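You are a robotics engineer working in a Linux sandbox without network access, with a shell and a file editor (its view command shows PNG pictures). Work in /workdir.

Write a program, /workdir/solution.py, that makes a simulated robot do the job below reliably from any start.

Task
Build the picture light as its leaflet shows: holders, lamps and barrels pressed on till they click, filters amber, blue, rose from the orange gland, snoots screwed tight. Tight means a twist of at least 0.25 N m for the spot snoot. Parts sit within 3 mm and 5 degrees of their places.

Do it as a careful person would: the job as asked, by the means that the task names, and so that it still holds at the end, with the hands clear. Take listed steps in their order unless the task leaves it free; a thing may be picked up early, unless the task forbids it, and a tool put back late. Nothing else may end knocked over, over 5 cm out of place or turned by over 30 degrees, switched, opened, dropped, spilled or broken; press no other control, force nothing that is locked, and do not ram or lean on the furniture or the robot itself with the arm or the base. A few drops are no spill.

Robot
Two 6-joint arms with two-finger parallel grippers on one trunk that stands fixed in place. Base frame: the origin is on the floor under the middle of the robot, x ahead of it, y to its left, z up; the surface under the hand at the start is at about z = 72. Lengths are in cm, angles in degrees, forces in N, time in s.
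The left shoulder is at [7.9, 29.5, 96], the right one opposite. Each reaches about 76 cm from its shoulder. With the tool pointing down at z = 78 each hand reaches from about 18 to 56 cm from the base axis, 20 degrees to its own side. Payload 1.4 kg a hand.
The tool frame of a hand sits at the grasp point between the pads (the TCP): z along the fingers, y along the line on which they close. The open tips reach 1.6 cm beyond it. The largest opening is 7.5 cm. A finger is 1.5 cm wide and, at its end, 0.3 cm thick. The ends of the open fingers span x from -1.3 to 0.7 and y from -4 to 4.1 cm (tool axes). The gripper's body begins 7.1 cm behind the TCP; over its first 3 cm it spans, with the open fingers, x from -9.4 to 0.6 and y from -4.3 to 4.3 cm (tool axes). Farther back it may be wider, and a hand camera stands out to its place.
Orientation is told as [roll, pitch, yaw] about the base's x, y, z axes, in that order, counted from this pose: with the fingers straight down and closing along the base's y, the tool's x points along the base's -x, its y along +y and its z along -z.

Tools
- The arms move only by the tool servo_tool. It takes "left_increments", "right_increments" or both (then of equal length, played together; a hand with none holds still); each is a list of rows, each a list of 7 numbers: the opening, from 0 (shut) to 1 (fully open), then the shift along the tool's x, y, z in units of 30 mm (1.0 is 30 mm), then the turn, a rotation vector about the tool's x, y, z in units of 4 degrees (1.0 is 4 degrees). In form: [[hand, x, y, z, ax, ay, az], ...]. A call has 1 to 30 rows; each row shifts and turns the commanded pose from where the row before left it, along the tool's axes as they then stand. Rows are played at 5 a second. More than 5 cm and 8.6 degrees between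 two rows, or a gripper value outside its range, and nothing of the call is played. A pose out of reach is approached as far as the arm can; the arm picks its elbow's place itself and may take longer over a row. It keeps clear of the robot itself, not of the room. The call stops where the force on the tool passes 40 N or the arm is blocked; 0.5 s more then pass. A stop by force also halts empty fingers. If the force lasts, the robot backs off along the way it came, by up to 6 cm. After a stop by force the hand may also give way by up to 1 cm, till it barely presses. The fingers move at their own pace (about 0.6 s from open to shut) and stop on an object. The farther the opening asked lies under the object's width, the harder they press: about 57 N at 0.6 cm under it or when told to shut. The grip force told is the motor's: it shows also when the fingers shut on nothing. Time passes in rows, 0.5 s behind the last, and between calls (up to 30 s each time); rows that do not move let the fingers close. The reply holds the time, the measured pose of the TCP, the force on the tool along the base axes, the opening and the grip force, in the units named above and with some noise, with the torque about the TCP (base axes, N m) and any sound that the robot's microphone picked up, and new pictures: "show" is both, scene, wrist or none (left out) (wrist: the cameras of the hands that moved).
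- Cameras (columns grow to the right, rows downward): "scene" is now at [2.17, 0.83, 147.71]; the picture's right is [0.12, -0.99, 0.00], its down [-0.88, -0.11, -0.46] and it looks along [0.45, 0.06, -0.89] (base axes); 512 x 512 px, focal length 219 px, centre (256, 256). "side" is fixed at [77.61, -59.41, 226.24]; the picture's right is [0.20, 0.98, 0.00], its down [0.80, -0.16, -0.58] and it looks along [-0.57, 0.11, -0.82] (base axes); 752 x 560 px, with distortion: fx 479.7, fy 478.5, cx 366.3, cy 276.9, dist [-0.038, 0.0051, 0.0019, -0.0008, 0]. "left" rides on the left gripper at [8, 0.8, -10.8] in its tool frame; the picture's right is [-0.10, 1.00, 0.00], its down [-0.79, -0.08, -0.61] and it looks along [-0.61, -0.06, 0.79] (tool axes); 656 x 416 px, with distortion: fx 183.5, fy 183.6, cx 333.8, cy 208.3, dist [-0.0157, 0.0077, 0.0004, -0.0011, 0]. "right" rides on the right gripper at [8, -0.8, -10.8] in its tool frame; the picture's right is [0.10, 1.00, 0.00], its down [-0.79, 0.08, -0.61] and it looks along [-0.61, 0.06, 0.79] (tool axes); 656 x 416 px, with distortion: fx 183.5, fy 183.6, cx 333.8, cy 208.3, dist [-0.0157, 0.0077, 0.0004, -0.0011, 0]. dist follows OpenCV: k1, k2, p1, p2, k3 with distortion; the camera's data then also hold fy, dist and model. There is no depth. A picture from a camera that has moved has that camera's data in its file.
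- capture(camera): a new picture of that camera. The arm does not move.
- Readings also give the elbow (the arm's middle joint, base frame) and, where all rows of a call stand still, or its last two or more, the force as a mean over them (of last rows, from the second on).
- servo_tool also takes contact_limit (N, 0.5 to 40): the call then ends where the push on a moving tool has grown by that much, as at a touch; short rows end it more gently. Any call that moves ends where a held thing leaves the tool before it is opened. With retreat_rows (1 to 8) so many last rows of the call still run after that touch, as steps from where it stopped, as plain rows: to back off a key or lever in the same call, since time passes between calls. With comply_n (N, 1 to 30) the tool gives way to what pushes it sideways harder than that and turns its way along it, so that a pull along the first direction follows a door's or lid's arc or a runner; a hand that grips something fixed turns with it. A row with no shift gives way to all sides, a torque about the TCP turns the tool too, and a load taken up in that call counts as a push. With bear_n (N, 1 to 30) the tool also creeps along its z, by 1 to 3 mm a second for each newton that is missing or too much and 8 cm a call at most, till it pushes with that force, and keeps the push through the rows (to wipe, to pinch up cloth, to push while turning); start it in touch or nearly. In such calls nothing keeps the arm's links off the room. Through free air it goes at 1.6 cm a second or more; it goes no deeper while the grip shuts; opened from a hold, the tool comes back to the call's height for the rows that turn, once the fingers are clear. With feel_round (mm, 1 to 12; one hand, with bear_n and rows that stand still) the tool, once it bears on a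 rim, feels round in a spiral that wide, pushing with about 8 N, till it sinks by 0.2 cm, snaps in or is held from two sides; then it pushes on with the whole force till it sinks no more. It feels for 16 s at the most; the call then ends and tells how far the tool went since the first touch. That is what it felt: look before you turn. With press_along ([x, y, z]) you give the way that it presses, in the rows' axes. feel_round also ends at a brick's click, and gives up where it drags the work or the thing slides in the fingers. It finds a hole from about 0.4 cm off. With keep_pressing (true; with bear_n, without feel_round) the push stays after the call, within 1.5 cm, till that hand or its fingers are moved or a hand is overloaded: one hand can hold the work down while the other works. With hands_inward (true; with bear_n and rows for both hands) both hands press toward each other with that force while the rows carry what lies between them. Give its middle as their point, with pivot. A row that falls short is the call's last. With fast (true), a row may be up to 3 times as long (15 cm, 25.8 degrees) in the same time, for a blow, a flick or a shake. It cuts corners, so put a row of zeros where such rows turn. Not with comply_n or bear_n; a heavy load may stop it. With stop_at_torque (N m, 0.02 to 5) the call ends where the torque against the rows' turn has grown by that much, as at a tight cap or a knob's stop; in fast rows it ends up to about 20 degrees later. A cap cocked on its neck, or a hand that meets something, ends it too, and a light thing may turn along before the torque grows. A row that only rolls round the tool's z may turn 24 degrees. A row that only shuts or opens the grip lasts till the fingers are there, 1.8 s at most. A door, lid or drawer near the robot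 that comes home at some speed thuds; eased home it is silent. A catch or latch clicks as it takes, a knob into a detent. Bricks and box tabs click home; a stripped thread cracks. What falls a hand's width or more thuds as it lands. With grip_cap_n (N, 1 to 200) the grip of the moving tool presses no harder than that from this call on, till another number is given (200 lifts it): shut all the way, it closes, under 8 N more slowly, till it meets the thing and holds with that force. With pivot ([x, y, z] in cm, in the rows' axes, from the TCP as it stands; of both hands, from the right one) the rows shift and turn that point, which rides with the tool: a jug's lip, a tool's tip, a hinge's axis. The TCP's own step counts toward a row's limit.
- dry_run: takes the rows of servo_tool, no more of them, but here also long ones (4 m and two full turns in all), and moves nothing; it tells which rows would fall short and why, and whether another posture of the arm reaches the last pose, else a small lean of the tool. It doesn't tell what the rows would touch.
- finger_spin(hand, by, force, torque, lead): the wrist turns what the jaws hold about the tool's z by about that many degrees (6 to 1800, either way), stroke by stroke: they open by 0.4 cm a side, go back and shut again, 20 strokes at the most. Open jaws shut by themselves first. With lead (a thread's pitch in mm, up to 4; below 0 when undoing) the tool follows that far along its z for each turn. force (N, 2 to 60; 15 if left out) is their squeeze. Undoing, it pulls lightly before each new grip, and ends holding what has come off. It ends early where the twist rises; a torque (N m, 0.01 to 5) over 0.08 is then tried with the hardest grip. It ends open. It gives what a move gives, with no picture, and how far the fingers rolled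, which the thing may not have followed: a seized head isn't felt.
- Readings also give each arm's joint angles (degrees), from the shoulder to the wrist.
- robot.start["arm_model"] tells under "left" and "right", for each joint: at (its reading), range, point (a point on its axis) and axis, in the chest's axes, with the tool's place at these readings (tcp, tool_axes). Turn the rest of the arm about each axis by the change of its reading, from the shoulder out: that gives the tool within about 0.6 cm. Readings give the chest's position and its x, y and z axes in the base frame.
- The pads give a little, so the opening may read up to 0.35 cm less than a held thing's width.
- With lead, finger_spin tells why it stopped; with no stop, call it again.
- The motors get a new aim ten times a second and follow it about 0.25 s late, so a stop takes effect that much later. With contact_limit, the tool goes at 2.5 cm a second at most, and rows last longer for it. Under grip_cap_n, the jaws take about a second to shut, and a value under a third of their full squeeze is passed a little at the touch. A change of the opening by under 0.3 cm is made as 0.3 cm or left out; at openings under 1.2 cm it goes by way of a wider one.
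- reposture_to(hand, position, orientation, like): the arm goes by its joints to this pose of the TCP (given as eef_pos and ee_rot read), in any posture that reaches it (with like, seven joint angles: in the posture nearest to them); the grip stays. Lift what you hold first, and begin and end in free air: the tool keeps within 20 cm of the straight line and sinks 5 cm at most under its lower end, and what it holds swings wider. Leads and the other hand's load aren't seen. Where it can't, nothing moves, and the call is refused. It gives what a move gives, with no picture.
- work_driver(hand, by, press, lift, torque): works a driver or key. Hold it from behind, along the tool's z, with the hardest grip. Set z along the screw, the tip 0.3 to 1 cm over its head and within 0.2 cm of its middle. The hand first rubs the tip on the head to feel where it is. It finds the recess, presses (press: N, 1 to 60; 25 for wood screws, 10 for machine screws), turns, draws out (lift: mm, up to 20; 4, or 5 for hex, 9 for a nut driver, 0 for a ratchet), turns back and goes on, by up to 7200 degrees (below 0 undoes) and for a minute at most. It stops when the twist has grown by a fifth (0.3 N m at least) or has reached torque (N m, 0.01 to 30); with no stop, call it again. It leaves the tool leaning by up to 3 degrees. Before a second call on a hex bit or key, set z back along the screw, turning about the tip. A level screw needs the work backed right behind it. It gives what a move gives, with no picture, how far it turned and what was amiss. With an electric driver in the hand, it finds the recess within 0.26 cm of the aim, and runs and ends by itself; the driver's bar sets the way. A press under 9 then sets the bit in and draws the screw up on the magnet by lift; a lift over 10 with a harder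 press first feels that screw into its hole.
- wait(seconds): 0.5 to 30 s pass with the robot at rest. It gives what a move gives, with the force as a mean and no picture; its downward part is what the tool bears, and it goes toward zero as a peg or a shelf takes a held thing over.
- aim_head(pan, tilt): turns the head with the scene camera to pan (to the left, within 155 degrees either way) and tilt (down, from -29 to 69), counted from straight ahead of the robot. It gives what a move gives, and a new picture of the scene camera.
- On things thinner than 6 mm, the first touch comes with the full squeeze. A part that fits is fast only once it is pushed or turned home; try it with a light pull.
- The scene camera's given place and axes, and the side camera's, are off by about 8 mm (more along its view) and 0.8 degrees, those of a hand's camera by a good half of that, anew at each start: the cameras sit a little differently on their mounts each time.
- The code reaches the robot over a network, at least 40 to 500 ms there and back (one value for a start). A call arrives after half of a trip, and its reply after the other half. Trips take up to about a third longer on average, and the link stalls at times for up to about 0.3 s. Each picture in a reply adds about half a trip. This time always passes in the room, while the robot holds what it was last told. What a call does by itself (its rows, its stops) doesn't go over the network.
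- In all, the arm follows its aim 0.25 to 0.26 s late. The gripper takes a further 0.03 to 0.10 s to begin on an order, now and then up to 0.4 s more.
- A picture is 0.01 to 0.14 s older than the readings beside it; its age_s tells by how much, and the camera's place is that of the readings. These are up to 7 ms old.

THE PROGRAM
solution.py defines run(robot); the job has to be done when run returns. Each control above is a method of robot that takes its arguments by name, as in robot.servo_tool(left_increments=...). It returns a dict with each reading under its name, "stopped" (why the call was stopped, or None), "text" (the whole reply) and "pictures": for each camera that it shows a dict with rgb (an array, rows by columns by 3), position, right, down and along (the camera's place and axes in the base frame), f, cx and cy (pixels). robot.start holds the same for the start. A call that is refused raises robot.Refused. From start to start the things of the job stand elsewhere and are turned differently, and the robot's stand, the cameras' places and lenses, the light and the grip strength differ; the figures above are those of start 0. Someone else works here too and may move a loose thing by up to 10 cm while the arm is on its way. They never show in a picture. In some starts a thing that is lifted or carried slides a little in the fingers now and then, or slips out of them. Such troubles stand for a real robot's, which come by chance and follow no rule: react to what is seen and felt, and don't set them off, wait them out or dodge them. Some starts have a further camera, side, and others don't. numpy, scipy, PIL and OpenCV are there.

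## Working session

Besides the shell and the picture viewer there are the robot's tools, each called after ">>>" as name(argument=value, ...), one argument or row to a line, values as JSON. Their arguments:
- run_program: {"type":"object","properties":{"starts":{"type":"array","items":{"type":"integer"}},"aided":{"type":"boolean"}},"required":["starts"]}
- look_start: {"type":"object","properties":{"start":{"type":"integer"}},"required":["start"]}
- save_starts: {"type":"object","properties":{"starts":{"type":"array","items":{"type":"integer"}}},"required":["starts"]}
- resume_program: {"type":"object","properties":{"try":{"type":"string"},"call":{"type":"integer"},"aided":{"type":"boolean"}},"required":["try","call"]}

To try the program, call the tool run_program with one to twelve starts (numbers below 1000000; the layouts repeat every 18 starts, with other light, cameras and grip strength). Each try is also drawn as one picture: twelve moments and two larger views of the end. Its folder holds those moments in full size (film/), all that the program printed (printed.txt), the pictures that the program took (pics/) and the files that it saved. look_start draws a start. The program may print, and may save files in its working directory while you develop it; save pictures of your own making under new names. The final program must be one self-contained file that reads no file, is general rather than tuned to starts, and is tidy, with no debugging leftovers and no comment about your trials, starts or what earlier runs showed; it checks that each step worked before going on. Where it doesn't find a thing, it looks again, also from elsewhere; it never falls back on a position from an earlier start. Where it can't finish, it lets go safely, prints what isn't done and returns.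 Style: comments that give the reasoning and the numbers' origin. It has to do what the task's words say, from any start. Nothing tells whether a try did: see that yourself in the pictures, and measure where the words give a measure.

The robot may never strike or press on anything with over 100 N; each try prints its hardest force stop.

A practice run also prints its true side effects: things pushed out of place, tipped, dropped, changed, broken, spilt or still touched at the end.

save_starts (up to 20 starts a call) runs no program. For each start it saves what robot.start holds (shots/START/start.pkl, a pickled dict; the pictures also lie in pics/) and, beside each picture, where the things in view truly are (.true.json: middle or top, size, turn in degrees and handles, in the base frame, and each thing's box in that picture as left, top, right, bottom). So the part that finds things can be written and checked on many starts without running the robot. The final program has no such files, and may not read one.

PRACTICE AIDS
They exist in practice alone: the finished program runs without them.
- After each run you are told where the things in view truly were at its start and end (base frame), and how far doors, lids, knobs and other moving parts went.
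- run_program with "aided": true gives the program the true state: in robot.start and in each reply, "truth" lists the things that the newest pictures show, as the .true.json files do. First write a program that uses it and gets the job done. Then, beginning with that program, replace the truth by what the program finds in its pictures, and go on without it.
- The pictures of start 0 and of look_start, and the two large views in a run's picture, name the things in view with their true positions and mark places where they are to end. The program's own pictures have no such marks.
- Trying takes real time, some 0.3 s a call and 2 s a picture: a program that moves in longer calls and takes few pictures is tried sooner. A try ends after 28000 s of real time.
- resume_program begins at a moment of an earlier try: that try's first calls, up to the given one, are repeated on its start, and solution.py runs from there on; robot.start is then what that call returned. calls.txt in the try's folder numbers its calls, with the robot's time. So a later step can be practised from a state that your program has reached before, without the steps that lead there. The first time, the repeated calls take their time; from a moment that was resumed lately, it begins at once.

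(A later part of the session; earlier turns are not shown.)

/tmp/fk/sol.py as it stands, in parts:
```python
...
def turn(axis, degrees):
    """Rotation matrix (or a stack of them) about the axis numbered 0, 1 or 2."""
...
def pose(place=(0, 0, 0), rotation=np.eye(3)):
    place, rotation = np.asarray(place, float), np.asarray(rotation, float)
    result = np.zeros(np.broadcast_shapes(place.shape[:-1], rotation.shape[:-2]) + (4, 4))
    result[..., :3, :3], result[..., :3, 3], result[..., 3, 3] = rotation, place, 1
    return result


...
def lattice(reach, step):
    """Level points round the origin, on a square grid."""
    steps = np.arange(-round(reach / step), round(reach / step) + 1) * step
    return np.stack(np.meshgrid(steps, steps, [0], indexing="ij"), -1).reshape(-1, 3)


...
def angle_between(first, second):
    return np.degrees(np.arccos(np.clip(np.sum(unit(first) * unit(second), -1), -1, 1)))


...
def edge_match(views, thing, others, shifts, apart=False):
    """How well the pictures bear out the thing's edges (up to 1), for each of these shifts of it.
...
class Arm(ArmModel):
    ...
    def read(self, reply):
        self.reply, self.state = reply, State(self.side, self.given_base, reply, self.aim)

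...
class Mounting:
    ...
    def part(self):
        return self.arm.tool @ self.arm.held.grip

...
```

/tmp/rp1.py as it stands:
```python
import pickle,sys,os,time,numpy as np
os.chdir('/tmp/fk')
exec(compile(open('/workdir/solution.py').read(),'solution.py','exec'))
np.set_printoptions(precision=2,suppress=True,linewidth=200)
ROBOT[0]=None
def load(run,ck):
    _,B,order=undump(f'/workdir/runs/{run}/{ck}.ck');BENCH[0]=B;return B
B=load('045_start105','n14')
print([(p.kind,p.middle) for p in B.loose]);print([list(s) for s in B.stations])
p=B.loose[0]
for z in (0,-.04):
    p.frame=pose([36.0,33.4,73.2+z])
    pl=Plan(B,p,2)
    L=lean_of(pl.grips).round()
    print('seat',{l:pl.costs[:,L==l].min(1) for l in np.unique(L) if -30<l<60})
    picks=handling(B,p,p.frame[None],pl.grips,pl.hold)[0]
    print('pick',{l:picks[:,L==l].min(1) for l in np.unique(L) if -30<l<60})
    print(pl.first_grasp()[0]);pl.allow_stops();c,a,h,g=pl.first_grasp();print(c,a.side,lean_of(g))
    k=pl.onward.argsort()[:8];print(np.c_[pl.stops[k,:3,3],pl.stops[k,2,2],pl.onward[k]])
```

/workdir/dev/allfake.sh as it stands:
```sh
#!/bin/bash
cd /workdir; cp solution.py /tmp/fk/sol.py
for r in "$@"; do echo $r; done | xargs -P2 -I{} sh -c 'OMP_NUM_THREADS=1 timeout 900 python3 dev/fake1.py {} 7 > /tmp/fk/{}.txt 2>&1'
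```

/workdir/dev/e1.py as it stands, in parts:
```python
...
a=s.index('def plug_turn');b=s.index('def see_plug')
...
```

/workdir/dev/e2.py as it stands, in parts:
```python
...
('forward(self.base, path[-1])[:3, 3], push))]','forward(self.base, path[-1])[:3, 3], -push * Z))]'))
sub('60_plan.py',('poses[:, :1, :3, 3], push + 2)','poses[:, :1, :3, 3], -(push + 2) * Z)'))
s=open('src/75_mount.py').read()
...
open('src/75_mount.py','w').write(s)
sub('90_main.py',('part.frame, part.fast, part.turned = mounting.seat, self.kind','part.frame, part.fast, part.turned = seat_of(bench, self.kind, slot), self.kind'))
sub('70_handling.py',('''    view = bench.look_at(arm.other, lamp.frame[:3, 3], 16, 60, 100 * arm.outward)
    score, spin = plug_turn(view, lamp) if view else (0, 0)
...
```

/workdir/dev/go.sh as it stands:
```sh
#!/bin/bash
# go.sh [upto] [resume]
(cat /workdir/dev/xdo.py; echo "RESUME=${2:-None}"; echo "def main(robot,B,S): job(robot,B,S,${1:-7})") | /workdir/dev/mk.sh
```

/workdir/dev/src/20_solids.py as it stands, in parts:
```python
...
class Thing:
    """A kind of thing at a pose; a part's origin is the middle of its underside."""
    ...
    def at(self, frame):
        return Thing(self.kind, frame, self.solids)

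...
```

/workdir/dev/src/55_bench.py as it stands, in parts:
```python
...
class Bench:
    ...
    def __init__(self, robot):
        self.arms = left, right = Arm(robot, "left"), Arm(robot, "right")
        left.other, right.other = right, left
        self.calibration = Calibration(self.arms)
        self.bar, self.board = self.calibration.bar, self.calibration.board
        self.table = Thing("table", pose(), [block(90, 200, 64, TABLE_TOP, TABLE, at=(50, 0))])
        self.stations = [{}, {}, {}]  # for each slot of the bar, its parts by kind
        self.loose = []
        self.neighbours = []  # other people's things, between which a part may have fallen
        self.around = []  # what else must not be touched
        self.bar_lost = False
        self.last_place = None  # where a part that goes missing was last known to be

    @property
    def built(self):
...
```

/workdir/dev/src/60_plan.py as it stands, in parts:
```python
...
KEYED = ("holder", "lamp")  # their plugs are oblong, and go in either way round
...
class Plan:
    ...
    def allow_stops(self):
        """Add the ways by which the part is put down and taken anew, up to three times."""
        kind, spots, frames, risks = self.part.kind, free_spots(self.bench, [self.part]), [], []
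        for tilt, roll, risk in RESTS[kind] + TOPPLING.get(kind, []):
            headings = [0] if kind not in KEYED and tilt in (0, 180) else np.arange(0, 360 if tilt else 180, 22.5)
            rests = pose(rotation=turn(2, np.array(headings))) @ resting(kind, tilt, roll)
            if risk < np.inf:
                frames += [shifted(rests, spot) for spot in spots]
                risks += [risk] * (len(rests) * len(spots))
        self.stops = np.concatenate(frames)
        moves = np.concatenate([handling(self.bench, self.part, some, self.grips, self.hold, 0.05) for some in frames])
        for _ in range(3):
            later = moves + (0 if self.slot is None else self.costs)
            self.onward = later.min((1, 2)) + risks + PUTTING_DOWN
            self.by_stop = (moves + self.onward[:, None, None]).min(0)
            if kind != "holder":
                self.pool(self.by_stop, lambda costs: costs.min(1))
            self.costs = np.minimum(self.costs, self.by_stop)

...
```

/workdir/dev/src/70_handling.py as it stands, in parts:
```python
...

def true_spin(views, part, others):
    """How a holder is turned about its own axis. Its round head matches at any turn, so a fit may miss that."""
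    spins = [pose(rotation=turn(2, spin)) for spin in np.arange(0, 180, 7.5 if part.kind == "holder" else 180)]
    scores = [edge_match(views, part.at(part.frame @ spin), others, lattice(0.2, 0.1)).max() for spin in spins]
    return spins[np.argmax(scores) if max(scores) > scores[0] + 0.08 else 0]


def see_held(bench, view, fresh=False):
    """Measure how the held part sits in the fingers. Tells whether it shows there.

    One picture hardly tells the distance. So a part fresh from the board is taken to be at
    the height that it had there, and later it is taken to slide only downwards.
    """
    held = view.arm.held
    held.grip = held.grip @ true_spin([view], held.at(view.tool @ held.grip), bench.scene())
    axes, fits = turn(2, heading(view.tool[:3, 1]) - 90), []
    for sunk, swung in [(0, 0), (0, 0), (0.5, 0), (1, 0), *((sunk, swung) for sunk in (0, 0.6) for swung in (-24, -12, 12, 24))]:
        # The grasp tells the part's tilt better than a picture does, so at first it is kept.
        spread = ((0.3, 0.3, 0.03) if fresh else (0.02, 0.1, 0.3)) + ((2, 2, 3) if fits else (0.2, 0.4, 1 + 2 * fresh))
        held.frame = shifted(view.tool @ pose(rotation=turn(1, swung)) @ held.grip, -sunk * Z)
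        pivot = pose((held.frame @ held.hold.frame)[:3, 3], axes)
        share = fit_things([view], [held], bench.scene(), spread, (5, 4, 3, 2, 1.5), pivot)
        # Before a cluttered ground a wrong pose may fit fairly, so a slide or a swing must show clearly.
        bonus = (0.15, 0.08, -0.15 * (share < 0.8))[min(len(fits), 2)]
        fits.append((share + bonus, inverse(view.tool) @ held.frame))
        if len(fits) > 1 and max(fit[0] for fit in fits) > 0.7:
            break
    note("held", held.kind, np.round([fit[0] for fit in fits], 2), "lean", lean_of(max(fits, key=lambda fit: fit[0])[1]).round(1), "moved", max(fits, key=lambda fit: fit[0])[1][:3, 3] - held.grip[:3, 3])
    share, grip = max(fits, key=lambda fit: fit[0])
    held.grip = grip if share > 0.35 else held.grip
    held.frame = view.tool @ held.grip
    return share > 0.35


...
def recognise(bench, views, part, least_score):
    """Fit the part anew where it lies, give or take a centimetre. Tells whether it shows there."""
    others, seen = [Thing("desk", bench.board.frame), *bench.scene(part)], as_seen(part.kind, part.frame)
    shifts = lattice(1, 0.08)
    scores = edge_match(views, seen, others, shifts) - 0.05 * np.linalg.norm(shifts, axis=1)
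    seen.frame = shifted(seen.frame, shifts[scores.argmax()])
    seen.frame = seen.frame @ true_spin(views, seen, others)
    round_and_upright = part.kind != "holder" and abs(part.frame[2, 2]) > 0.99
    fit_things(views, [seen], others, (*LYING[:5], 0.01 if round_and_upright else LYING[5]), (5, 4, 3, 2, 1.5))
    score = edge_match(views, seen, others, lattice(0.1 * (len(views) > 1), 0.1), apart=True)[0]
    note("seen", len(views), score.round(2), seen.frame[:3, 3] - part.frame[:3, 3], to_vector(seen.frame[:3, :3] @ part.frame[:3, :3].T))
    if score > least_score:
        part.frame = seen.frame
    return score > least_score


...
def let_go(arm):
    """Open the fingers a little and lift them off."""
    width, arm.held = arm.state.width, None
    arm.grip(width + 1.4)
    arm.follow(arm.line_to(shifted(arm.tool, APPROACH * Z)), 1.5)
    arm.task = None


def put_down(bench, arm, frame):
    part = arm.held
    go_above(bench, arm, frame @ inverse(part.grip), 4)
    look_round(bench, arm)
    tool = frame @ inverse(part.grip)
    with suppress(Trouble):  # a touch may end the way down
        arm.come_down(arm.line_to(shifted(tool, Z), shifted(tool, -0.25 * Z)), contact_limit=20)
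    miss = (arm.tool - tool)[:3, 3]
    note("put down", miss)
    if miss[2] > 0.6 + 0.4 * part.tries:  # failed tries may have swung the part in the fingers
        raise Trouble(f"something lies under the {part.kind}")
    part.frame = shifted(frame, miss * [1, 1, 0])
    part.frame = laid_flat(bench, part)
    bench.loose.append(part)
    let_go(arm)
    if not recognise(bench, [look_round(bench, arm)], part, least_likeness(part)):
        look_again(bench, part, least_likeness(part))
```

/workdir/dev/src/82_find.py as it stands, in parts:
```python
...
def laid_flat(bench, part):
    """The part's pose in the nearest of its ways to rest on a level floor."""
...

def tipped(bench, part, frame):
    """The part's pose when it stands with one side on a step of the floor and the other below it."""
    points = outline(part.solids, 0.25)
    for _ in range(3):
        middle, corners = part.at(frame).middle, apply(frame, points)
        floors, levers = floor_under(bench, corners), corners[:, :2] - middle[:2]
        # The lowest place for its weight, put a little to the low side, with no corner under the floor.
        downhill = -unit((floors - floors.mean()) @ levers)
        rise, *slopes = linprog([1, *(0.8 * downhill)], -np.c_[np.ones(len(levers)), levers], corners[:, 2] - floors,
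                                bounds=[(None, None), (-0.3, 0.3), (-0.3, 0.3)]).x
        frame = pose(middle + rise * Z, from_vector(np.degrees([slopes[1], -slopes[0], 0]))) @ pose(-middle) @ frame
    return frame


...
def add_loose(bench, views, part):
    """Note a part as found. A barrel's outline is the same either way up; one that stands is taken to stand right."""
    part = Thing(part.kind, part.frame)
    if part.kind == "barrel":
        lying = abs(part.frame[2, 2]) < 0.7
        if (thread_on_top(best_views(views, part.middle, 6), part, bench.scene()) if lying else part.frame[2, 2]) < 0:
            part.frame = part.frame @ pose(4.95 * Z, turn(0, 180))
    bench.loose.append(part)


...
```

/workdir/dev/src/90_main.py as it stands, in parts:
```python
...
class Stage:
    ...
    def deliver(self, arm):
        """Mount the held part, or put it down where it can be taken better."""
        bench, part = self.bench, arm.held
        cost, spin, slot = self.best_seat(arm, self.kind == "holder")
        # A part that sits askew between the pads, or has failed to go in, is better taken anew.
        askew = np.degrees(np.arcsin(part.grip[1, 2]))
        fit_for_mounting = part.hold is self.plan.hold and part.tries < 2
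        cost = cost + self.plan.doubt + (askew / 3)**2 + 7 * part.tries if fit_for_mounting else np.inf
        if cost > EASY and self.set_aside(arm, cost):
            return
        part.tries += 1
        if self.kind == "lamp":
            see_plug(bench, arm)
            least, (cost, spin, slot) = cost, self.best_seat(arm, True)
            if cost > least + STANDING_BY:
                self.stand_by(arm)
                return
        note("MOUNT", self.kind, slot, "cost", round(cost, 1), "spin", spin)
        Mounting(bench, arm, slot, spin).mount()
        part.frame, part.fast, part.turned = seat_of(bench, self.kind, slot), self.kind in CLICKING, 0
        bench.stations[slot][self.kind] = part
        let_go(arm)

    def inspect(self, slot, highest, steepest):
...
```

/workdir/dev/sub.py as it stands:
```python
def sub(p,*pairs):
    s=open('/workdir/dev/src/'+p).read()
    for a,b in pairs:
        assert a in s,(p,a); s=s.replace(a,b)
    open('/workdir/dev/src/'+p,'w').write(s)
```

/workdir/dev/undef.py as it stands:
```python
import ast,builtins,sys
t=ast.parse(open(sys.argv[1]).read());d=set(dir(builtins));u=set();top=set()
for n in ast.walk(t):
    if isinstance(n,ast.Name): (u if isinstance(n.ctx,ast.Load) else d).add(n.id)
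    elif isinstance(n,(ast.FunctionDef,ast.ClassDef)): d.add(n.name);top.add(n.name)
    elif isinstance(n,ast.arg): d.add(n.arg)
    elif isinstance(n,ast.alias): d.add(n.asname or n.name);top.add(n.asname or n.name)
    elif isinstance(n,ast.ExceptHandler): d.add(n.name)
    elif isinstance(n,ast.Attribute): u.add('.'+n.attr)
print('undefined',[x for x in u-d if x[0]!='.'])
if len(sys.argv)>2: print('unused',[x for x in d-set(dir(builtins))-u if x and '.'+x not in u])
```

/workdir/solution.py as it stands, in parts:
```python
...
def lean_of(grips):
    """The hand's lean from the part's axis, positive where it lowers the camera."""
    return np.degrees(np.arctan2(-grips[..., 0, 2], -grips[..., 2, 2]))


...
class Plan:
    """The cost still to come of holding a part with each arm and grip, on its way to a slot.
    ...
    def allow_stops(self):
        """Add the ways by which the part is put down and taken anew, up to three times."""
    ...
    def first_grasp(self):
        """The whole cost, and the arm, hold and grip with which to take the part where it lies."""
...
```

```bash
cd /workdir; cp -r dev/src dev/old/src_1228f; cat dev/sub.py; python3 - <<'E'
exec(open('/workdir/dev/sub.py').read())
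sub('70_handling.py',
("    seen.frame = seen.frame @ true_spin(views, seen, others)\n",""),
("""    if score > least_score:
        part.frame = seen.frame
    return score > least_score
""","""    if score > least_score:
        part.frame = grounded(bench, part.at(seen.frame))
    return score > least_score
"""),
("""def true_spin(views, part, others):
    \"\"\"How a holder is turned about its own axis. Its round head matches at any turn, so a fit may miss that.\"\"\"
    spins = [pose(rotation=turn(2, spin)) for spin in np.arange(0, 180, 7.5 if part.kind == "holder" else 180)]
    scores = [edge_match(views, part.at(part.frame @ spin), others, lattice(0.2, 0.1)).max() for spin in spins]
""","""def true_spin(view, part, others):
    \"\"\"How a holder is turned about its own axis. Its round head matches at any turn, so a fit may miss that.\"\"\"
    spins = [pose(rotation=turn(2, spin)) for spin in np.arange(0, 180, 7.5 if part.kind == "holder" else 180)]
    scores = [edge_match([view], part.at(part.frame @ spin), others, lattice(0.2, 0.1)).max() for spin in spins]
"""),
("true_spin([view], held.at","true_spin(view, held.at"),
("""    bench.loose.append(part)
    let_go(arm)
    if not recognise""","""    bench.loose.append(part)
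    bench.stops_made.append(frame)
    let_go(arm)
    if not recognise"""))
sub('82_find.py',
("""def tipped(bench, part, frame):""","""def grounded(bench, part):
    \"\"\"The pose of a round part, at the floor's own height if it rests flat. Pictures tell heights only to 2 mm.\"\"\"
    flat = laid_flat(bench, part)
    rests = angle_between(flat[:3, 2], part.frame[:3, 2]) < 2 and abs(flat[2, 3] - part.frame[2, 3]) < 0.4
    return flat if rests and part.kind not in KEYED else part.frame


def tipped(bench, part, frame):"""),
("    part = Thing(part.kind, part.frame)\n    if part.kind == \"barrel\":","    part = Thing(part.kind, grounded(bench, Thing(part.kind, part.frame)))\n    if part.kind == \"barrel\":"))
sub('55_bench.py',
("        self.last_place = None  # where a part that goes missing was last known to be\n",
"        self.last_place = None  # where a part that goes missing was last known to be\n        self.stops_made = []  # the poses in which parts were put down since the last one went on\n"))
sub('60_plan.py',
("""        self.stops = np.concatenate(frames)
""","""        self.stops = np.concatenate(frames)
        for made in self.bench.stops_made:  # these have not led on, and going round in circles must end
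            risks = risks + 1.5 * (np.linalg.norm((self.stops - made)[:, :3, 2:] * [8, 1], axis=(1, 2)) < 3)
"""))
sub('90_main.py',
("""        bench.stations[slot][self.kind] = part
        let_go(arm)
""","""        bench.stations[slot][self.kind], bench.stops_made = part, []
        let_go(arm)
"""))
E
echo "Bench.stops_made=[]" >> dev/xdo.py; grep -n "class Thing" -A32 dev/src/20_solids.py
```

```text
def sub(p,*pairs):
    s=open('/workdir/dev/src/'+p).read()
    for a,b in pairs:
        assert a in s,(p,a); s=s.replace(a,b)
    open('/workdir/dev/src/'+p,'w').write(s)
82:class Thing:
83-    """A kind of thing at a pose; a part's origin is the middle of its underside."""
84-
85-    def __init__(self, kind, frame, solids=None):
86-        self.kind, self.frame = kind, frame
87-        self.solids = SHAPES[kind] if solids is None else solids
88-        self.corners = np.concatenate([solid.corners for solid in self.solids])
89-
90-    def at(self, frame):
91-        return Thing(self.kind, frame, self.solids)
92-
93-    @property
94-    def middle(self):
95-        return (self.frame @ np.r_[(self.corners.min(0) + self.corners.max(0)) / 2, 1])[:3]
96-
97-    def distance(self, points):
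98-        local = (points - self.frame[:3, 3]) @ self.frame[:3, :3]
99-        return np.min([solid.distance(local) for solid in self.solids], 0)
100-
101-
102-def clearance(points, things, radii=0.0, enough=3.0):
103-    """The room that each set of points (or balls) has from the things, up to `enough`."""
104-    flat, radii = points.reshape(-1, 3), np.broadcast_to(radii, points.shape[:-1]).ravel()
105-    room = np.full(len(flat), float(enough))
106-    span = enough + radii.max(initial=0)
107-    low, high = flat.min(0, initial=np.inf) - span, flat.max(0, initial=-np.inf) + span
108-    for thing in things:
109-        corners = apply(thing.frame, thing.corners)
110-        if np.any(corners.min(0) > high) or np.any(corners.max(0) < low):
111-            continue
112-        outside = np.maximum(corners.min(0) - flat, flat - corners.max(0)).max(1)
113-        near = np.flatnonzero(outside - radii < room)
114-        if len(near):
```

```bash
cd /workdir; dev/go.sh; python3 dev/undef.py solution.py; cat >> /tmp/rp1.py <<'E'
p.frame=grounded(B,p);print(p.frame[:3,3])
B.stops_made=[pose([36.16,33.38,73.2])]*2
p.frame=pose([36.0,33.4,73.16]);pl=Plan(B,p,2);pl.allow_stops();c,a,h,g=pl.first_grasp();print(c,a.side,lean_of(g));k=pl.onward.argsort()[:8];print(np.c_[pl.stops[k,:3,3],pl.stops[k,2,2],pl.onward[k]])
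E
OMP_NUM_THREADS=1 python3 /tmp/rp1.py | tail -10;  time bash dev/allfake.sh 045_start96 045_start105 045_start100 045_start106; for r in 045_start96 045_start105 045_start100 045_start106; do echo == $r; tail -2 /tmp/fk/$r.txt | cut -c1-200; grep TROUBLE /tmp/fk/$r.txt|head -5; done
```

```text
undefined []
[36.  33.4 73.2]
6.099868868771777 left -5.0
[[ 41.34 -26.7   73.2    1.     3.1 ]
 [ 35.34 -26.62  73.2    1.     3.13]
 [ 29.34 -26.53  73.2    1.     3.27]
 [ 23.87  12.54  73.2    1.     4.53]
 [ 23.79   6.55  73.2    1.     4.86]
 [ 23.71   0.55  73.2    1.     5.25]
 [ 23.63  -5.45  73.2    1.     5.71]
 [ 23.54 -11.45  73.2    1.     6.74]]
Still running in the background as job /tmp/bash_jobs.1000/aceb160a1ac4 (pid 14493).
```

```bash
cd /workdir; cat dev/src/75_mount.py dev/src/77_screw.py
```

```text
# ---------------------------------------------------------------------------
# Mounting a part
# ---------------------------------------------------------------------------

LAMP_TOP = 2.6  # cm over the barrel's entry
OVER_FILTER = 1.05  # cm over its seat: a snoot stands on its filter at 1.5, on its barrel's rim at 0.75


class Search:
    """Where a socket may truly be, from where it seems to be, judged by how deep each try sank."""

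    CELL = 0.04

    def __init__(self, part, fingers, fixed, sightline, free):
        steps, entry = np.arange(-110, 111) * self.CELL, part.frame
        ground = entry[:3, 3] + np.stack(np.meshgrid(steps, steps, [0], indexing="ij"), -1).reshape(-1, 3)

        def heights(things, side):
            eye = entry[:3, 3] + 2000 * side * Z
            rays = unit(ground - eye)
            return np.clip(2000 * side + cast(eye, rays, things)[0] * rays[:, 2], -9, 9).reshape(len(steps), -1)

        def sinks(thing):
            under = heights([thing], -1)
            under[:30] = under[-30:] = under[:, :30] = under[:, -30:] = 9
            rows, columns = np.nonzero(under < 1.2)
            return np.array([[np.min(under[rows, columns] - top[rows + i, columns + j], initial=free)
                              for j in range(-30, 31)] for i in range(-30, 31)])

        # Chamfers and the play of the stack forgive about one cell on each side.
        top = cv2.erode(heights(fixed, 1), np.ones((3, 3)))
        alone = sinks(part)
        # In its socket, the part sinks less than `free` where the fingers meet the rim before.
        self.sunk = min(alone.max(), max(sinks(fingers)[alone > alone.max() - 0.05].min(), 0.2))
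        self.sinks = np.minimum(alone, self.sunk)
        self.offsets = np.stack(np.meshgrid(*[steps[95:-95]] * 3, indexing="ij"), -1)
        # A picture tells least of the distance along its line of sight.
        along = self.offsets @ sightline
        across = np.linalg.norm(self.offsets - along[..., None] * sightline, axis=-1)
        self.belief = (1 + (along / 0.4)**2 + (across / 0.17)**2)**-4.0

    def best(self):
        """The offset at which the part is likeliest to go in."""
        chances = fftconvolve(self.belief.sum(2), cv2.GaussianBlur(1.0 * (self.sinks > self.sunk - 0.05), (0, 0), 1.5), "same")
        height = np.average(self.offsets[..., 2], weights=self.belief)
        return np.r_[self.offsets[np.unravel_index(chances.argmax(), chances.shape)][0, :2], height]

    def learn(self, reached):
        """Take in where the part came to rest; gives the chance that this is in the socket."""
        beside = reached - self.offsets
        rows, columns = np.moveaxis(np.clip(np.round(beside[..., :2] / self.CELL).astype(int) + 30, 0, 60), -1, 0)
        surprise = np.minimum(-beside[..., 2], self.sunk) - self.sinks[rows, columns]
        self.belief *= 0.03 + cv2.GaussianBlur(np.exp(-0.5 * (surprise / 0.07)**2), (0, 0), 1.2)
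        self.inside = cv2.dilate(1.0 * (self.sinks[rows, columns] > self.sunk - 0.05), np.ones((3, 3))) * (surprise > -0.1)
        return np.average(self.inside, weights=self.belief)

    def refute(self):
        """Take in that the last try was not in the socket after all."""
        self.belief *= 1 - 0.85 * self.inside


class Mounting:
    """Brings the part that an arm holds into its socket and fixes it there.

    The fits leave about half a millimetre, but a joint that starts to slide jumps by half a
    degree, which is 4 mm for the shoulder. So the large joints only bring the part near. The
    wrist, backed off and returned, sets it over the socket; the shoulder alone then lowers it.
    """

    def __init__(self, bench, arm, slot, spin):
        self.bench, self.arm, self.slot, self.spin = bench, arm, slot, spin
        self.kind, self.stack = arm.held.kind, list(bench.stations[slot].values())
        self.offset, self.clicks = np.zeros(6), arm.clicks

    @property
    def seat(self):
        return seat_of(self.bench, self.kind, self.slot) @ pose(rotation=turn(2, self.spin))

    @property
    def entry(self):
        return nudged(tilted(self.arm, self.kind, shifted(self.seat, KINDS[self.kind].entry * Z)), self.offset)

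    @property
    def part(self):
        return self.arm.tool @ self.arm.held.grip

    @property
    def depth(self):
        return self.entry[2, 3] - self.part[2, 3]

    @property
    def height(self):
        return self.part[2, 3] - self.seat[2, 3]

    @property
    def caught(self):
        """Whether the part may be fast, so that lifting it would drag the bar. A snoot's thread takes at once."""
        if self.kind == "snoot":
            return self.height < OVER_FILTER and np.linalg.norm((self.part - self.seat)[:2, 3]) < 0.8
        return self.arm.clicks > self.clicks

    def joints_for(self, frame):
        return backward(self.arm.base, frame @ inverse(self.arm.held.grip))

    def sight(self):
        """Measure the part, the hand and the socket in one picture."""
        bench, held, view = self.bench, self.arm.held, self.arm.view()
        stand_up(bench)
        if not see_held(bench, view):
            raise Trouble(f"the {held.kind} does not show in the fingers")
        share = fit_to_bar(bench, view)
        note("bar", round(share, 2))
        if share < 0.35:
            bench.bar_lost = True
            raise Trouble("the bar is not where it was")
        held.frame = view.tool @ held.grip
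        self.arm.trust(view)
        if self.stack:
            # A holder has some degrees of play in its slot, and all on it sways with it.
            q = fit_things([view], self.stack, [*bench.scene(), held], (0.12, 0.12, 0.04, 1.5, 1.5, 1.5),
                       (6, 4, 3, 2, 1.5), self.stack[0].frame @ pose(0.6 * Z))
            note("stack", round(q, 2), to_vector(self.stack[0].frame[:3, :3] @ seat_of(bench, "holder", self.slot)[:3, :3].T), self.stack[0].frame[:3, 3] - seat_of(bench, "holder", self.slot)[:3, 3])
        self.sightline = unit(held.middle - view.eye)

    def lowering(self):
        """The joints' turns that bring the part to its entry, by shoulder and wrist.

        Also gives where it would land by the shoulder alone (x, y, z and turn, from the entry),
        and the slopes of these four by the joints.
        """
        part, entry = self.part, self.entry
        slopes = jacobian(self.arm.base, self.arm.joints, part[:3, 3])[[0, 1, 2, 5]]
        wanted = np.r_[entry[:3, 3] - part[:3, 3], to_vector(entry[:3, :3] @ part[:3, :3].T)[2] * (self.kind in KEYED)]
        free = [1, 3, 4, 5] if self.kind in KEYED else [1, 3, 4]
        turns = np.zeros(6)
        turns[free] = np.linalg.solve(slopes[:len(free), free], wanted[:len(free)])
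        return turns, slopes[:, 1] * wanted[2] / slopes[2, 1] - wanted, slopes

    def set_wrist(self, tolerance=0.07):
        arm = self.arm
        for _ in range(4):
            turns, landing, slopes = self.lowering()
            if np.hypot(*landing[:2]) < tolerance and abs(landing[3]) < 0.8:
                return
            sideways = np.linalg.norm(slopes[:2] - np.outer(slopes[:2, 1], slopes[2] / slopes[2, 1]), axis=0)
            needed = np.r_[0, 0, 0, (np.abs(turns) * sideways > 0.6 * tolerance)[3:5], abs(landing[3]) > 0.7]
            way = needed * np.where(slopes[2] > 0, -1, 1)  # backing off then lifts the part
            goal = arm.state.joints + needed * turns
            arm.send([goal - 1.6 * way, goal - 1.6 * way, goal + way * arm.lags], 2)
            arm.lags += 0.3 * needed * (np.clip(way * arm.state.lag, 0.4, 1.1) - arm.lags)

    def swing(self, height):
        """Bring the part to this height over its entry by the shoulder alone."""
        change = np.eye(6)[1] * (self.depth + height) / self.lowering()[2][2, 1]
        change += FRICTION * np.sign(change)
        self.arm.send([self.arm.state.joints + share * change for share in (0.5, 0.7, 0.85, 1)], 2)

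    def hover(self, height):
        """Come down to this height over the entry, on the arc that the shoulder will follow."""
        joints = self.joints_for(self.entry)
        joints[1] += height / jacobian(self.arm.base, joints, self.entry[:3, 3])[2, 1]
        tool = forward(self.arm.base, joints)
        self.arm.follow(self.arm.line_to(shifted(tool, 0.9 * Z), tool), 0.8, rest=2)

    def pass_lamp(self):
        """Bring the barrel's lower end down round its lamp, which leaves it 4 mm on each side."""
        for attempt in range(6):
            self.offset[:3] = turn(2, 140 * attempt) @ [0.25 * (attempt > 1), 0, LAMP_TOP]
            self.hover(0.9)
            self.set_wrist(tolerance=0.1)
            self.swing(-0.9)
            note("lamp passed?", self.part[:3, 3] - self.entry[:3, 3])
            if self.depth > 0.45:
                self.offset[:3] = 0
                return
            self.swing(1.2)
            self.sight()
        raise Trouble("the barrel does not pass over its lamp")

    def approach(self):
        """Bring the part over its socket; gives the search for that, and a height that is clear of it."""
        arm = self.arm
        # A lamp stands in the way of its barrel, which must first be set right over it.
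        proud = [part for part in self.stack if (self.kind, part.kind) == ("barrel", "lamp")]
        go_above(self.bench, arm, self.entry @ inverse(arm.held.grip), 4 + LAMP_TOP * bool(proud), HARDEST if self.kind in CLICKING else 8)
        self.sight()
        if proud:
            self.pass_lamp()
        hand = Thing("hand", self.entry @ inverse(arm.held.grip), hand_solids(arm.state.width)[:2])
        search = Search(arm.held.at(self.entry), hand, [self.bench.bar, *(part for part in self.stack if part not in proud)],
                        self.sightline, 0.3 if self.kind in CLICKING else 0.42)
        note("hover", round(0.55 - search.sinks[22:-22, 22:-22].min(), 2), "sunk", search.sunk, "in-area mm2", 0.16 * np.sum(search.sinks >= search.sunk - 0.05), search.best())
        return search, 0.55 - search.sinks[22:-22, 22:-22].min()

    def rise(self, height):
        """Swing up clear of the socket; a sticking shoulder may need telling twice."""
        for _ in range(2):
            if self.depth > -0.3:
                self.swing(height + 0.2)

    def enter(self, fix=True):
        """Try the part on its socket till it is in, each time where that is now likeliest."""
        fix = fix and self.kind in CLICKING
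        (search, height), pressed = self.approach(), False
        self.hover(height)
        self.set_wrist(tolerance=0.12)
        for attempt in range(12):
            if attempt % 3 == 0 or pressed:
                self.sight()
            self.offset = np.r_[search.best(), 0, 0, (self.kind in KEYED) * min(attempt / 2, 5) * np.sin(2.4 * attempt)]
            self.set_wrist()
            self.swing(-0.45 - search.sunk)
            if self.caught:
                return
            reached = self.part[:3, 3] - self.entry[:3, 3] + self.offset[:3]
            chance = search.learn(reached)
            note("peck", attempt, "aim", 10 * self.offset[:3], "reached", 10 * reached, "chance", round(chance, 2), truth_near(self.arm.reply, self.seat[:3, 3], 1.5, self.kind))
            # A light press does no harm and often slips the part in, so it is tried on a small chance.
            pressed = chance > 0.1 or reached[2] < -0.12 if fix else chance > 0.6
            if not pressed:
                self.rise(height)
                continue
            self.straighten()
            if self.press(attempt) if fix else self.height < KINDS[self.kind].entry - search.sunk + 0.17:
                return
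            search.refute()
            self.hover(height)
        raise Trouble(f"the {self.kind} does not find its socket")

    def slip_on(self):
        """Hook the snoot's far edge over its barrel, tip it upright and wiggle it down onto the thread."""
        arm, height = self.arm, self.approach()[1]
        outwards = unit((self.seat - arm.base)[:3, 3] * [1, 1, 0])
        for attempt in range(4):
            self.offset[:3] = 0.05 * outwards + 0.08 * attempt * turn(2, 140 * attempt + 40) @ outwards
            self.hover(height)
            self.sight()
            self.set_wrist(tolerance=0.1)
            self.swing(-0.6)
            note("snoot down", self.part[:3, 3] - self.seat[:3, 3], tz(self))
            arm.wiggle(self.part[:3, 3], 3, inwards=1.5)
            self.straighten()
            for sideways in (3.5, 4.5, 5.5):
                note("snoot", tz(self))
                if self.height > 0.45:  # on its thread, it is 0.25 over its seat
                    arm.wiggle(self.part[:3, 3], sideways)
            note("snoot end", tz(self))
            if self.height < OVER_FILTER:
                return
        raise Trouble("the snoot does not find its barrel")

    def mount(self):
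        try:
            if self.kind == "snoot":
                self.slip_on()
            else:
                self.enter()
        except Trouble:
            if not self.caught:
                raise

    def straighten(self):
        """Tip the part upright about its lower end, which a light push keeps in the socket."""
        for _ in range(2):
            part = self.part
            tilt = np.degrees(np.cross(part[:3, 2], Z))
            if np.linalg.norm(tilt) > 1:
                path = [self.joints_for(nudged(part, np.r_[0, 0, 0, share * tilt])) for share in np.linspace(0.2, 1, 5)]
                self.arm.follow(path, 1.0, push=6)
                note("straight", np.degrees(np.cross(self.part[:3, 2], Z)), self.part[:3, 3] - self.seat[:3, 3], self.arm.state.force)

    def press(self, attempt):
        """Push straight down, harder and harder, till the part clicks."""
        arm = self.arm
        anchor, per_newton = arm.state.joints, arm.lead(arm.joints, self.part[:3, 3], -Z)
        force, entry = 6, KINDS[self.kind].entry
        for goal in (14, 22, 28, 33, 38, 44):
            try:
                arm.send(anchor + np.outer(np.linspace(force, goal, 4 if force else 9)[1:], per_newton), 2)
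                force = goal
            except Trouble:
                force = 0  # the robot took the wrist's lag for a block, and has eased off
            note("press", goal, self.part[:3, 3] - self.seat[:3, 3], arm.state.force, arm.clicks > self.clicks)
            # At 14 N, what is in its socket has sunk half way to its seat. A part on the rim is spared
            # the hard push, with a growing allowance, since its height may be misjudged.
            on_rim = goal == 14 and self.height > 0.6 * entry + 0.08 + min(0.02 * attempt, 0.15)
            on_rim |= not force and self.height > entry - 0.12  # eased off, the height reads true
            if self.caught or on_rim or abs(arm.state.width - arm.held.hold.width) > 0.5:
                break
        if force:
            arm.send(anchor + np.outer(np.linspace(force, 2, 5)[1:], per_newton), 2)
        note("unloaded", self.part[:3, 3] - self.seat[:3, 3], arm.state.force)
        return self.caught


class Screwing:
    """Turns a snoot that sits on its barrel till it is tight.

    Its thread is right-handed and three turns long. A far snoot is reached only with the hand
    leaning, so the strokes go about the snoot's axis and not about the tool's.
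    """

    HOLD = KINDS["snoot"].hold
    OPENING = HOLD.width + 1.4
    TIGHT = 0.38  # N m over the twist of free turning: the 0.25 asked, and more than the reading's error

    def __init__(self, bench, slot):
        self.bench, self.snoot, self.free_twists = bench, bench.stations[slot]["snoot"], [0.09]
        stand_up(bench)
        swings, options = np.arange(-130, 131, 10), []
        for self.arm in bench.arms:
            for self.lean in range(-30, 51, 5):
                costs = cramp(bench, self.arm, self.tools(swings), self.OPENING, bench.stations[slot].values())
                # Long strokes are quicker. Their last 10 degrees are kept for drawing tight.
                options += [(costs[low:high + 1].max() + 30 / (high - low - 1), self.arm, self.lean, swings[high], swings[low + 1])
                            for low in range(len(swings)) for high in range(low + 3, min(low + 14, len(swings)))]
        cost, self.arm, self.lean, self.first, self.last = min(options, key=lambda option: option[0])
        note("sweep", round(cost, 1), self.arm.side, self.lean, self.first, self.last)
        if cost == np.inf:
            raise Trouble("no hand has room to turn the snoot")

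    @property
    def outward(self):
        return heading(self.snoot.frame[:3, 3] - self.arm.base[:3, 3])

    @property
    def swing(self):
        return wrapped(heading(self.arm.tool[:3, 1]) - 90 - self.outward)

    @property
    def twist(self):
        """What resists the turn about the snoot's axis, in N m."""
        state, lever = self.arm.state, self.arm.tool[:3, 3] - self.snoot.frame[:3, 3]
        return state.torque[2] + np.cross(lever, state.force)[2] / 100

    def tools(self, swings):
        return pose(self.snoot.frame[:3, 3] + 0.15 * Z) @ inverse(grip_at(self.HOLD, self.lean, self.outward + swings))

    def swing_to(self, goal, pace, **options):
        """Take the hand round the snoot, `pace` degrees a row."""
        swings = np.linspace(self.swing, goal, int(abs(goal - self.swing) / 7.5) + 2)[1:]
        self.arm.follow(list(backward(self.arm.base, self.tools(swings))), pace / 2, rest=2, **options)

    def grasp_at(self, swing):
        if self.arm.state.grip > 5:
            self.arm.grip(self.OPENING)
        self.swing_to(swing, 8)
        self.arm.grip(0)
        if abs(self.arm.state.width - self.HOLD.width) > 0.4:
            raise Trouble("the fingers did not close on the snoot")

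    def draw_tight(self):
        """Turn on in small steps, and tell whether the twist comes."""
        twists = []
        for goal in self.swing - 1.5 * np.arange(1, 8):
            self.swing_to(goal, 1.5, push=5)
            twists.append(self.twist - np.median(self.free_twists))
            if min(twists[-2:]) > self.TIGHT and len(twists) > 1:
                break
        note("draw", np.round(twists, 2), tr(self.arm, self.snoot.frame[:3, 3]))
        # Where the barrel turns along in its holder first, the twist stays lower.
        return np.mean(twists[-2:]) > 0.28

    def stroke(self):
        """One stroke clockwise. Tells whether the snoot then holds."""
        self.grasp_at(self.first)
        if self.snoot.turned < 150:  # it may still hang on the rim
            self.arm.wiggle(self.snoot.frame[:3, 3], 4.5)
        start, holds = self.swing, False
        while not holds and self.swing > self.last + 4:
            try:
                # A stop comes 0.25 s late, so the last half turn goes slowly.
                self.swing_to(self.last, 8 if self.snoot.turned + start - self.last < 950 else 2, push=5, stop_at_torque=0.2)
                self.free_twists.append(self.twist)
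                break
            except Trouble:
                holds = self.draw_tight()
        self.snoot.turned += start - self.swing
        note("stroke", round(self.snoot.turned), round(self.twist, 2), self.arm.state.force, tr(self.arm, self.snoot.frame[:3, 3]))
        return holds

    def undo(self):
        while self.snoot.turned > -60:
            self.grasp_at(self.last)
            self.swing_to(self.first, 8, stop_at_torque=0.8)
            self.snoot.turned -= self.first - self.last

    def tighten(self):
        """Turn the snoot till it is tight, for four turns at most."""
        arm, holds, limit = self.arm, False, self.snoot.turned + 1440
        arm.opening = FULL_OPENING
        go_above(self.bench, arm, self.tools(self.first), APPROACH)
        look_round(self.bench, arm)
        reach_for(arm, self.tools(self.first))
        while not holds and self.snoot.turned < limit:
            holds = self.stroke()
        if holds and self.snoot.turned < 800:  # it has jammed askew
            self.undo()
            holds = False
        self.snoot.fast = holds
        with suppress(Trouble):
            self.swing_to(self.swing + 1, 1)
        let_go(arm)
        if not holds:
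            raise Trouble("the snoot did not come tight")
```

```bash
for r in 045_start96 045_start105 045_start100 045_start106; do echo == $r; tail -3 /tmp/fk/$r.txt | cut -c1-200; grep -c TROUBLE /tmp/fk/$r.txt; done; ps aux | grep fake1 | head
```

```text
== 045_start96
[1400s] TROUBLE no snoot was found 
[1447s] TROUBLE no snoot was found 
[1492s] TROUBLE no snoot was found 
12
== 045_start105
[922s] sweep 2.7 right 5 60 -60
[1059s] ALL DONE
cpu 82
0
== 045_start100
[389s] TROUBLE no lamp was found 
[460s] TROUBLE no lamp was found 
[517s] TROUBLE no lamp was found 
6
== 045_start106
agent    14511  0.0  0.0   3660  2412 ?        S    20:06   0:00 xargs -P2 -I{} sh -c OMP_NUM_THREADS=1 timeout 900 python3 dev/fake1.py {} 7 > /tmp/fk/{}.txt 2>&1
agent    14512  0.0  0.1   5260  4156 ?        S    20:06   0:00 sh -c OMP_NUM_THREADS=1 timeout 900 python3 dev/fake1.py 045_start96 7 > /tmp/fk/045_start96.txt 2>&1
agent    14514  0.0  0.0   7696  3156 ?        S    20:06   0:00 timeout 900 python3 dev/fake1.py 045_start96 7
agent    14519  0.0  0.1   5260  4260 ?        S    20:08   0:00 sh -c OMP_NUM_THREADS=1 timeout 900 python3 dev/fake1.py 045_start100 7 > /tmp/fk/045_start100.txt 2>&1
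agent    14520  0.0  0.0   7696  3328 ?        S    20:08   0:00 timeout 900 python3 dev/fake1.py 045_start100 7
agent    14659  0.0  0.0   4320  2696 ?        S    20:16   0:00 grep fake1tail: cannot open '/tmp/fk/045_start106.txt' for reading: No such file or directory
grep: /tmp/fk/045_start106.txt: No such file or directory
```

```bash
pkill -f allfake.sh; pkill xargs; pkill -f fake1.py; sleep 1; grep -B3 -A2 -m2 "no hand" /tmp/fk/045_start96.txt /tmp/fk/045_start100.txt | cut -c1-170; cd /workdir; grep -vE "^\[[0-9]+ [0-9]+s\] round" runs/045_start100/out.txt | grep -B2 -A45 -m1 "TROUBLE no hand" | cut -c1-150; grep -E "FETCH snoot \[6" runs/045_start96/out.txt
```

```text
/tmp/fk/045_start96.txt-[825s] MOUNT snoot 0 cost 0.9 spin 60
/tmp/fk/045_start96.txt-[845s] sweep 3.7 left 35 60 -50
/tmp/fk/045_start96.txt-[977s] FETCH snoot [62.11 33.64 74.73] tilt 0 slot 1 left cost inf lean -175.0 width 5.58
/tmp/fk/045_start96.txt:[977s] TROUBLE no hand can get at the snoot 
/tmp/fk/045_start96.txt-[1035s] TROUBLE no snoot was found 
/tmp/fk/045_start96.txt-[1080s] TROUBLE no snoot was found 
--
/tmp/fk/045_start100.txt-[200s] FETCH lamp [28.93 24.5  74.91] tilt 0 slot 0 left cost 0.3 lean 5.0 width 3.38
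/tmp/fk/045_start100.txt-[222s] MOUNT lamp 0 cost 0.2 spin 180
/tmp/fk/045_start100.txt-[246s] FETCH lamp [20.37 33.08 73.94] tilt 98 slot 2 left cost inf lean -175.0 width 3.38
/tmp/fk/045_start100.txt:[246s] TROUBLE no hand can get at the lamp 
/tmp/fk/045_start100.txt-[303s] TROUBLE no lamp was found 
/tmp/fk/045_start100.txt-[346s] TROUBLE no lamp was found 
[381 702s] CHECKPOINT n5 call 381
[381 702s] FETCH lamp [20.37 33.08 73.94] tilt 98 slot 2 left cost inf lean -175.0 width 3.38
[381 702s] TROUBLE no hand can get at the lamp 
[391 718s] socket fits [(np.float64(0.04), np.float64(0.0), np.float64(0.46)), (np.float64(0.11), np.float64(12.9), np.float64(0.25))]
[391 718s] on socket? 2 0.31
[400 736s] lying? [20.15 33.12 72.  ] 0.47 lamp 0.54 ('lamp', 96)
[400 736s] FETCH lamp [20.41 33.11 74.27] tilt 96 slot 2 left cost 19.3 lean -125.0 width 3.38
[404 747s] seen 1 0.41 [-0.33 -0.03  0.01] [ 0.   -0.02  0.39]
[405 751s] reach [-0.22 -0.02  0.13] step [ 0.03  2.55  0.   -2.76  0.01 -0.03] lag [ 0.12  1.13 -0.12 -0.93  0.64  0.26] lean [0.09 0.4  0.69]
[406 754s] reach [-0.04  0.04 -0.06] step [ 0.02  2.1   0.   -2.28  0.01 -0.02] lag [-0.57  1.03 -0.1  -0.48  0.07 -0.65] lean [-0.06 -0.28  0.37]
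[407 756s] width 3.37
[409 758s] held lamp [0.88 0.89] lean -124.1 moved [ 0.02 -0.01  0.07]
[409 758s] stop? 16.1 inf [28.75 17.99 76.11] 112
[413 763s] held lamp [0.96 0.94] lean -123.8 moved [-0.01  0.02  0.01]
[414 767s] put down [0.09 0.35 0.26]
[417 770s] seen 1 0.24 [0.3  0.11 0.  ] [ 0.03 -0.01 -4.14]
[426 783s] seen 3 0.22 [ 0.71  0.14 -0.  ] [-0.01  0.01  2.74]
[426 783s] TROUBLE the lamp is not where it was 
[436 800s] socket fits [(np.float64(0.42), np.float64(0.1), np.float64(-0.26)), (np.float64(0.4), np.float64(12.9), np.float64(-0.0))]
[436 800s] on socket? 2 0.27
[445 816s] lying? [29.06 17.99 73.2 ] 0.44 lamp 0.49 ('lamp', 68)
[445 816s] FETCH lamp [29.08 18.19 74.5 ] tilt 68 slot 2 left cost 6.9 lean 75.0 width 3.38
[449 825s] seen 1 0.22 [ 0.04 -0.05  0.  ] [-0.   -0.   -0.45]
[458 834s] seen 3 0.4 [-0.11  0.02 -0.03] [ 0.14 -0.05  2.73]
[463 844s] reach [-0.51  0.47 -0.31] step [-0.03  3.26  0.   -2.62 -0.    0.03] lag [-0.48  0.89  0.07 -0.26 -0.64  0.69] lean [0.48 0.65 0.16]
[464 848s] reach [ 0.06  0.14 -0.04] step [-0.02  2.31  0.   -1.88 -0.    0.02] lag [-0.55  0.84  0.05 -0.5  -0.07 -0.03] lean [-0.4  -0.71  0.31]
[465 849s] width 3.37
[467 851s] held lamp [0.74 0.68] lean 75.0 moved [ 0.07  0.08 -0.01]
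[467 851s] stop? 6.4 inf [28.1  -6.   73.85] 68
[471 856s] held lamp [0.9  0.83] lean 75.0 moved [ 0.   -0.   -0.01]
[472 860s] put down [0.18 0.03 0.02]
[475 864s] seen 1 0.25 [-0.05 -0.12  0.01] [0.01 0.01 0.98]
[486 880s] seen 3 0.48 [-0.16 -0.11 -0.06] [0.16 0.06 2.27]
[486 880s] FETCH lamp [28.81 -7.56 74.45] tilt 68 slot 2 right cost 2.9 lean 25.0 width 3.38
[490 888s] seen 1 0.36 [ 0.06 -0.01  0.01] [ 0.04  0.02 -0.09]
[491 892s] reach [-0.02  0.06  0.03] step [-0.    2.12  0.   -2.54 -0.    0.  ] lag [-0.53  1.3  -0.13 -0.62  0.96  0.49] lean [-0.07 -1.27  0.45]
[492 894s] width 3.37
[494 895s] held lamp [0.87 0.76] lean 25.4 moved [ 0.12 -0.06  0.12]
[499 905s] plug 0.33 81.7 [37.27  0.01 90.25] 18.0
[499 905s] MOUNT lamp 2 cost 0.5 spin 0
[506 918s] held lamp [0.78 0.74] lean 25.2 moved [ 0.01 -0.03  0.03]
[506 918s] bar slid? 0.7 0.97 [0.16 0.35] [-0.   -0.    0.08]
[506 918s] bar 0.97
[506 918s] stack 0.93 [ 0.8  -0.02  0.28] [-0.01  0.12  0.02]
[506 918s] hover 0.59 sunk 0.3 in-area mm2 1.6 [0. 0. 0.]
[510 924s] held lamp [0.84 0.8 ] lean 25.0 moved [-0.02 -0.   -0.01]
[510 924s] bar 0.96
[510 924s] stack 0.86 [ 0.75 -0.18  0.13] [-0.01  0.11 -0.  ]
[945 1944s] FETCH snoot [62.11 33.64 74.73] tilt 0 slot 0 left cost inf lean -175.0 width 5.58
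[1104 2318s] FETCH snoot [61.96 33.68 74.8 ] tilt 0 slot 0 left cost inf lean -175.0 width 5.58
[1130 2374s] FETCH snoot [61.93 33.69 74.84] tilt 0 slot 0 left cost inf lean -175.0 width 5.58
[1157 2436s] FETCH snoot [61.95 33.69 74.82] tilt 0 slot 0 left cost inf lean -175.0 width 5.58
[1183 2492s] FETCH snoot [61.97 33.69 74.79] tilt 0 slot 0 left cost 8.0 lean -25.0 width 5.58
```

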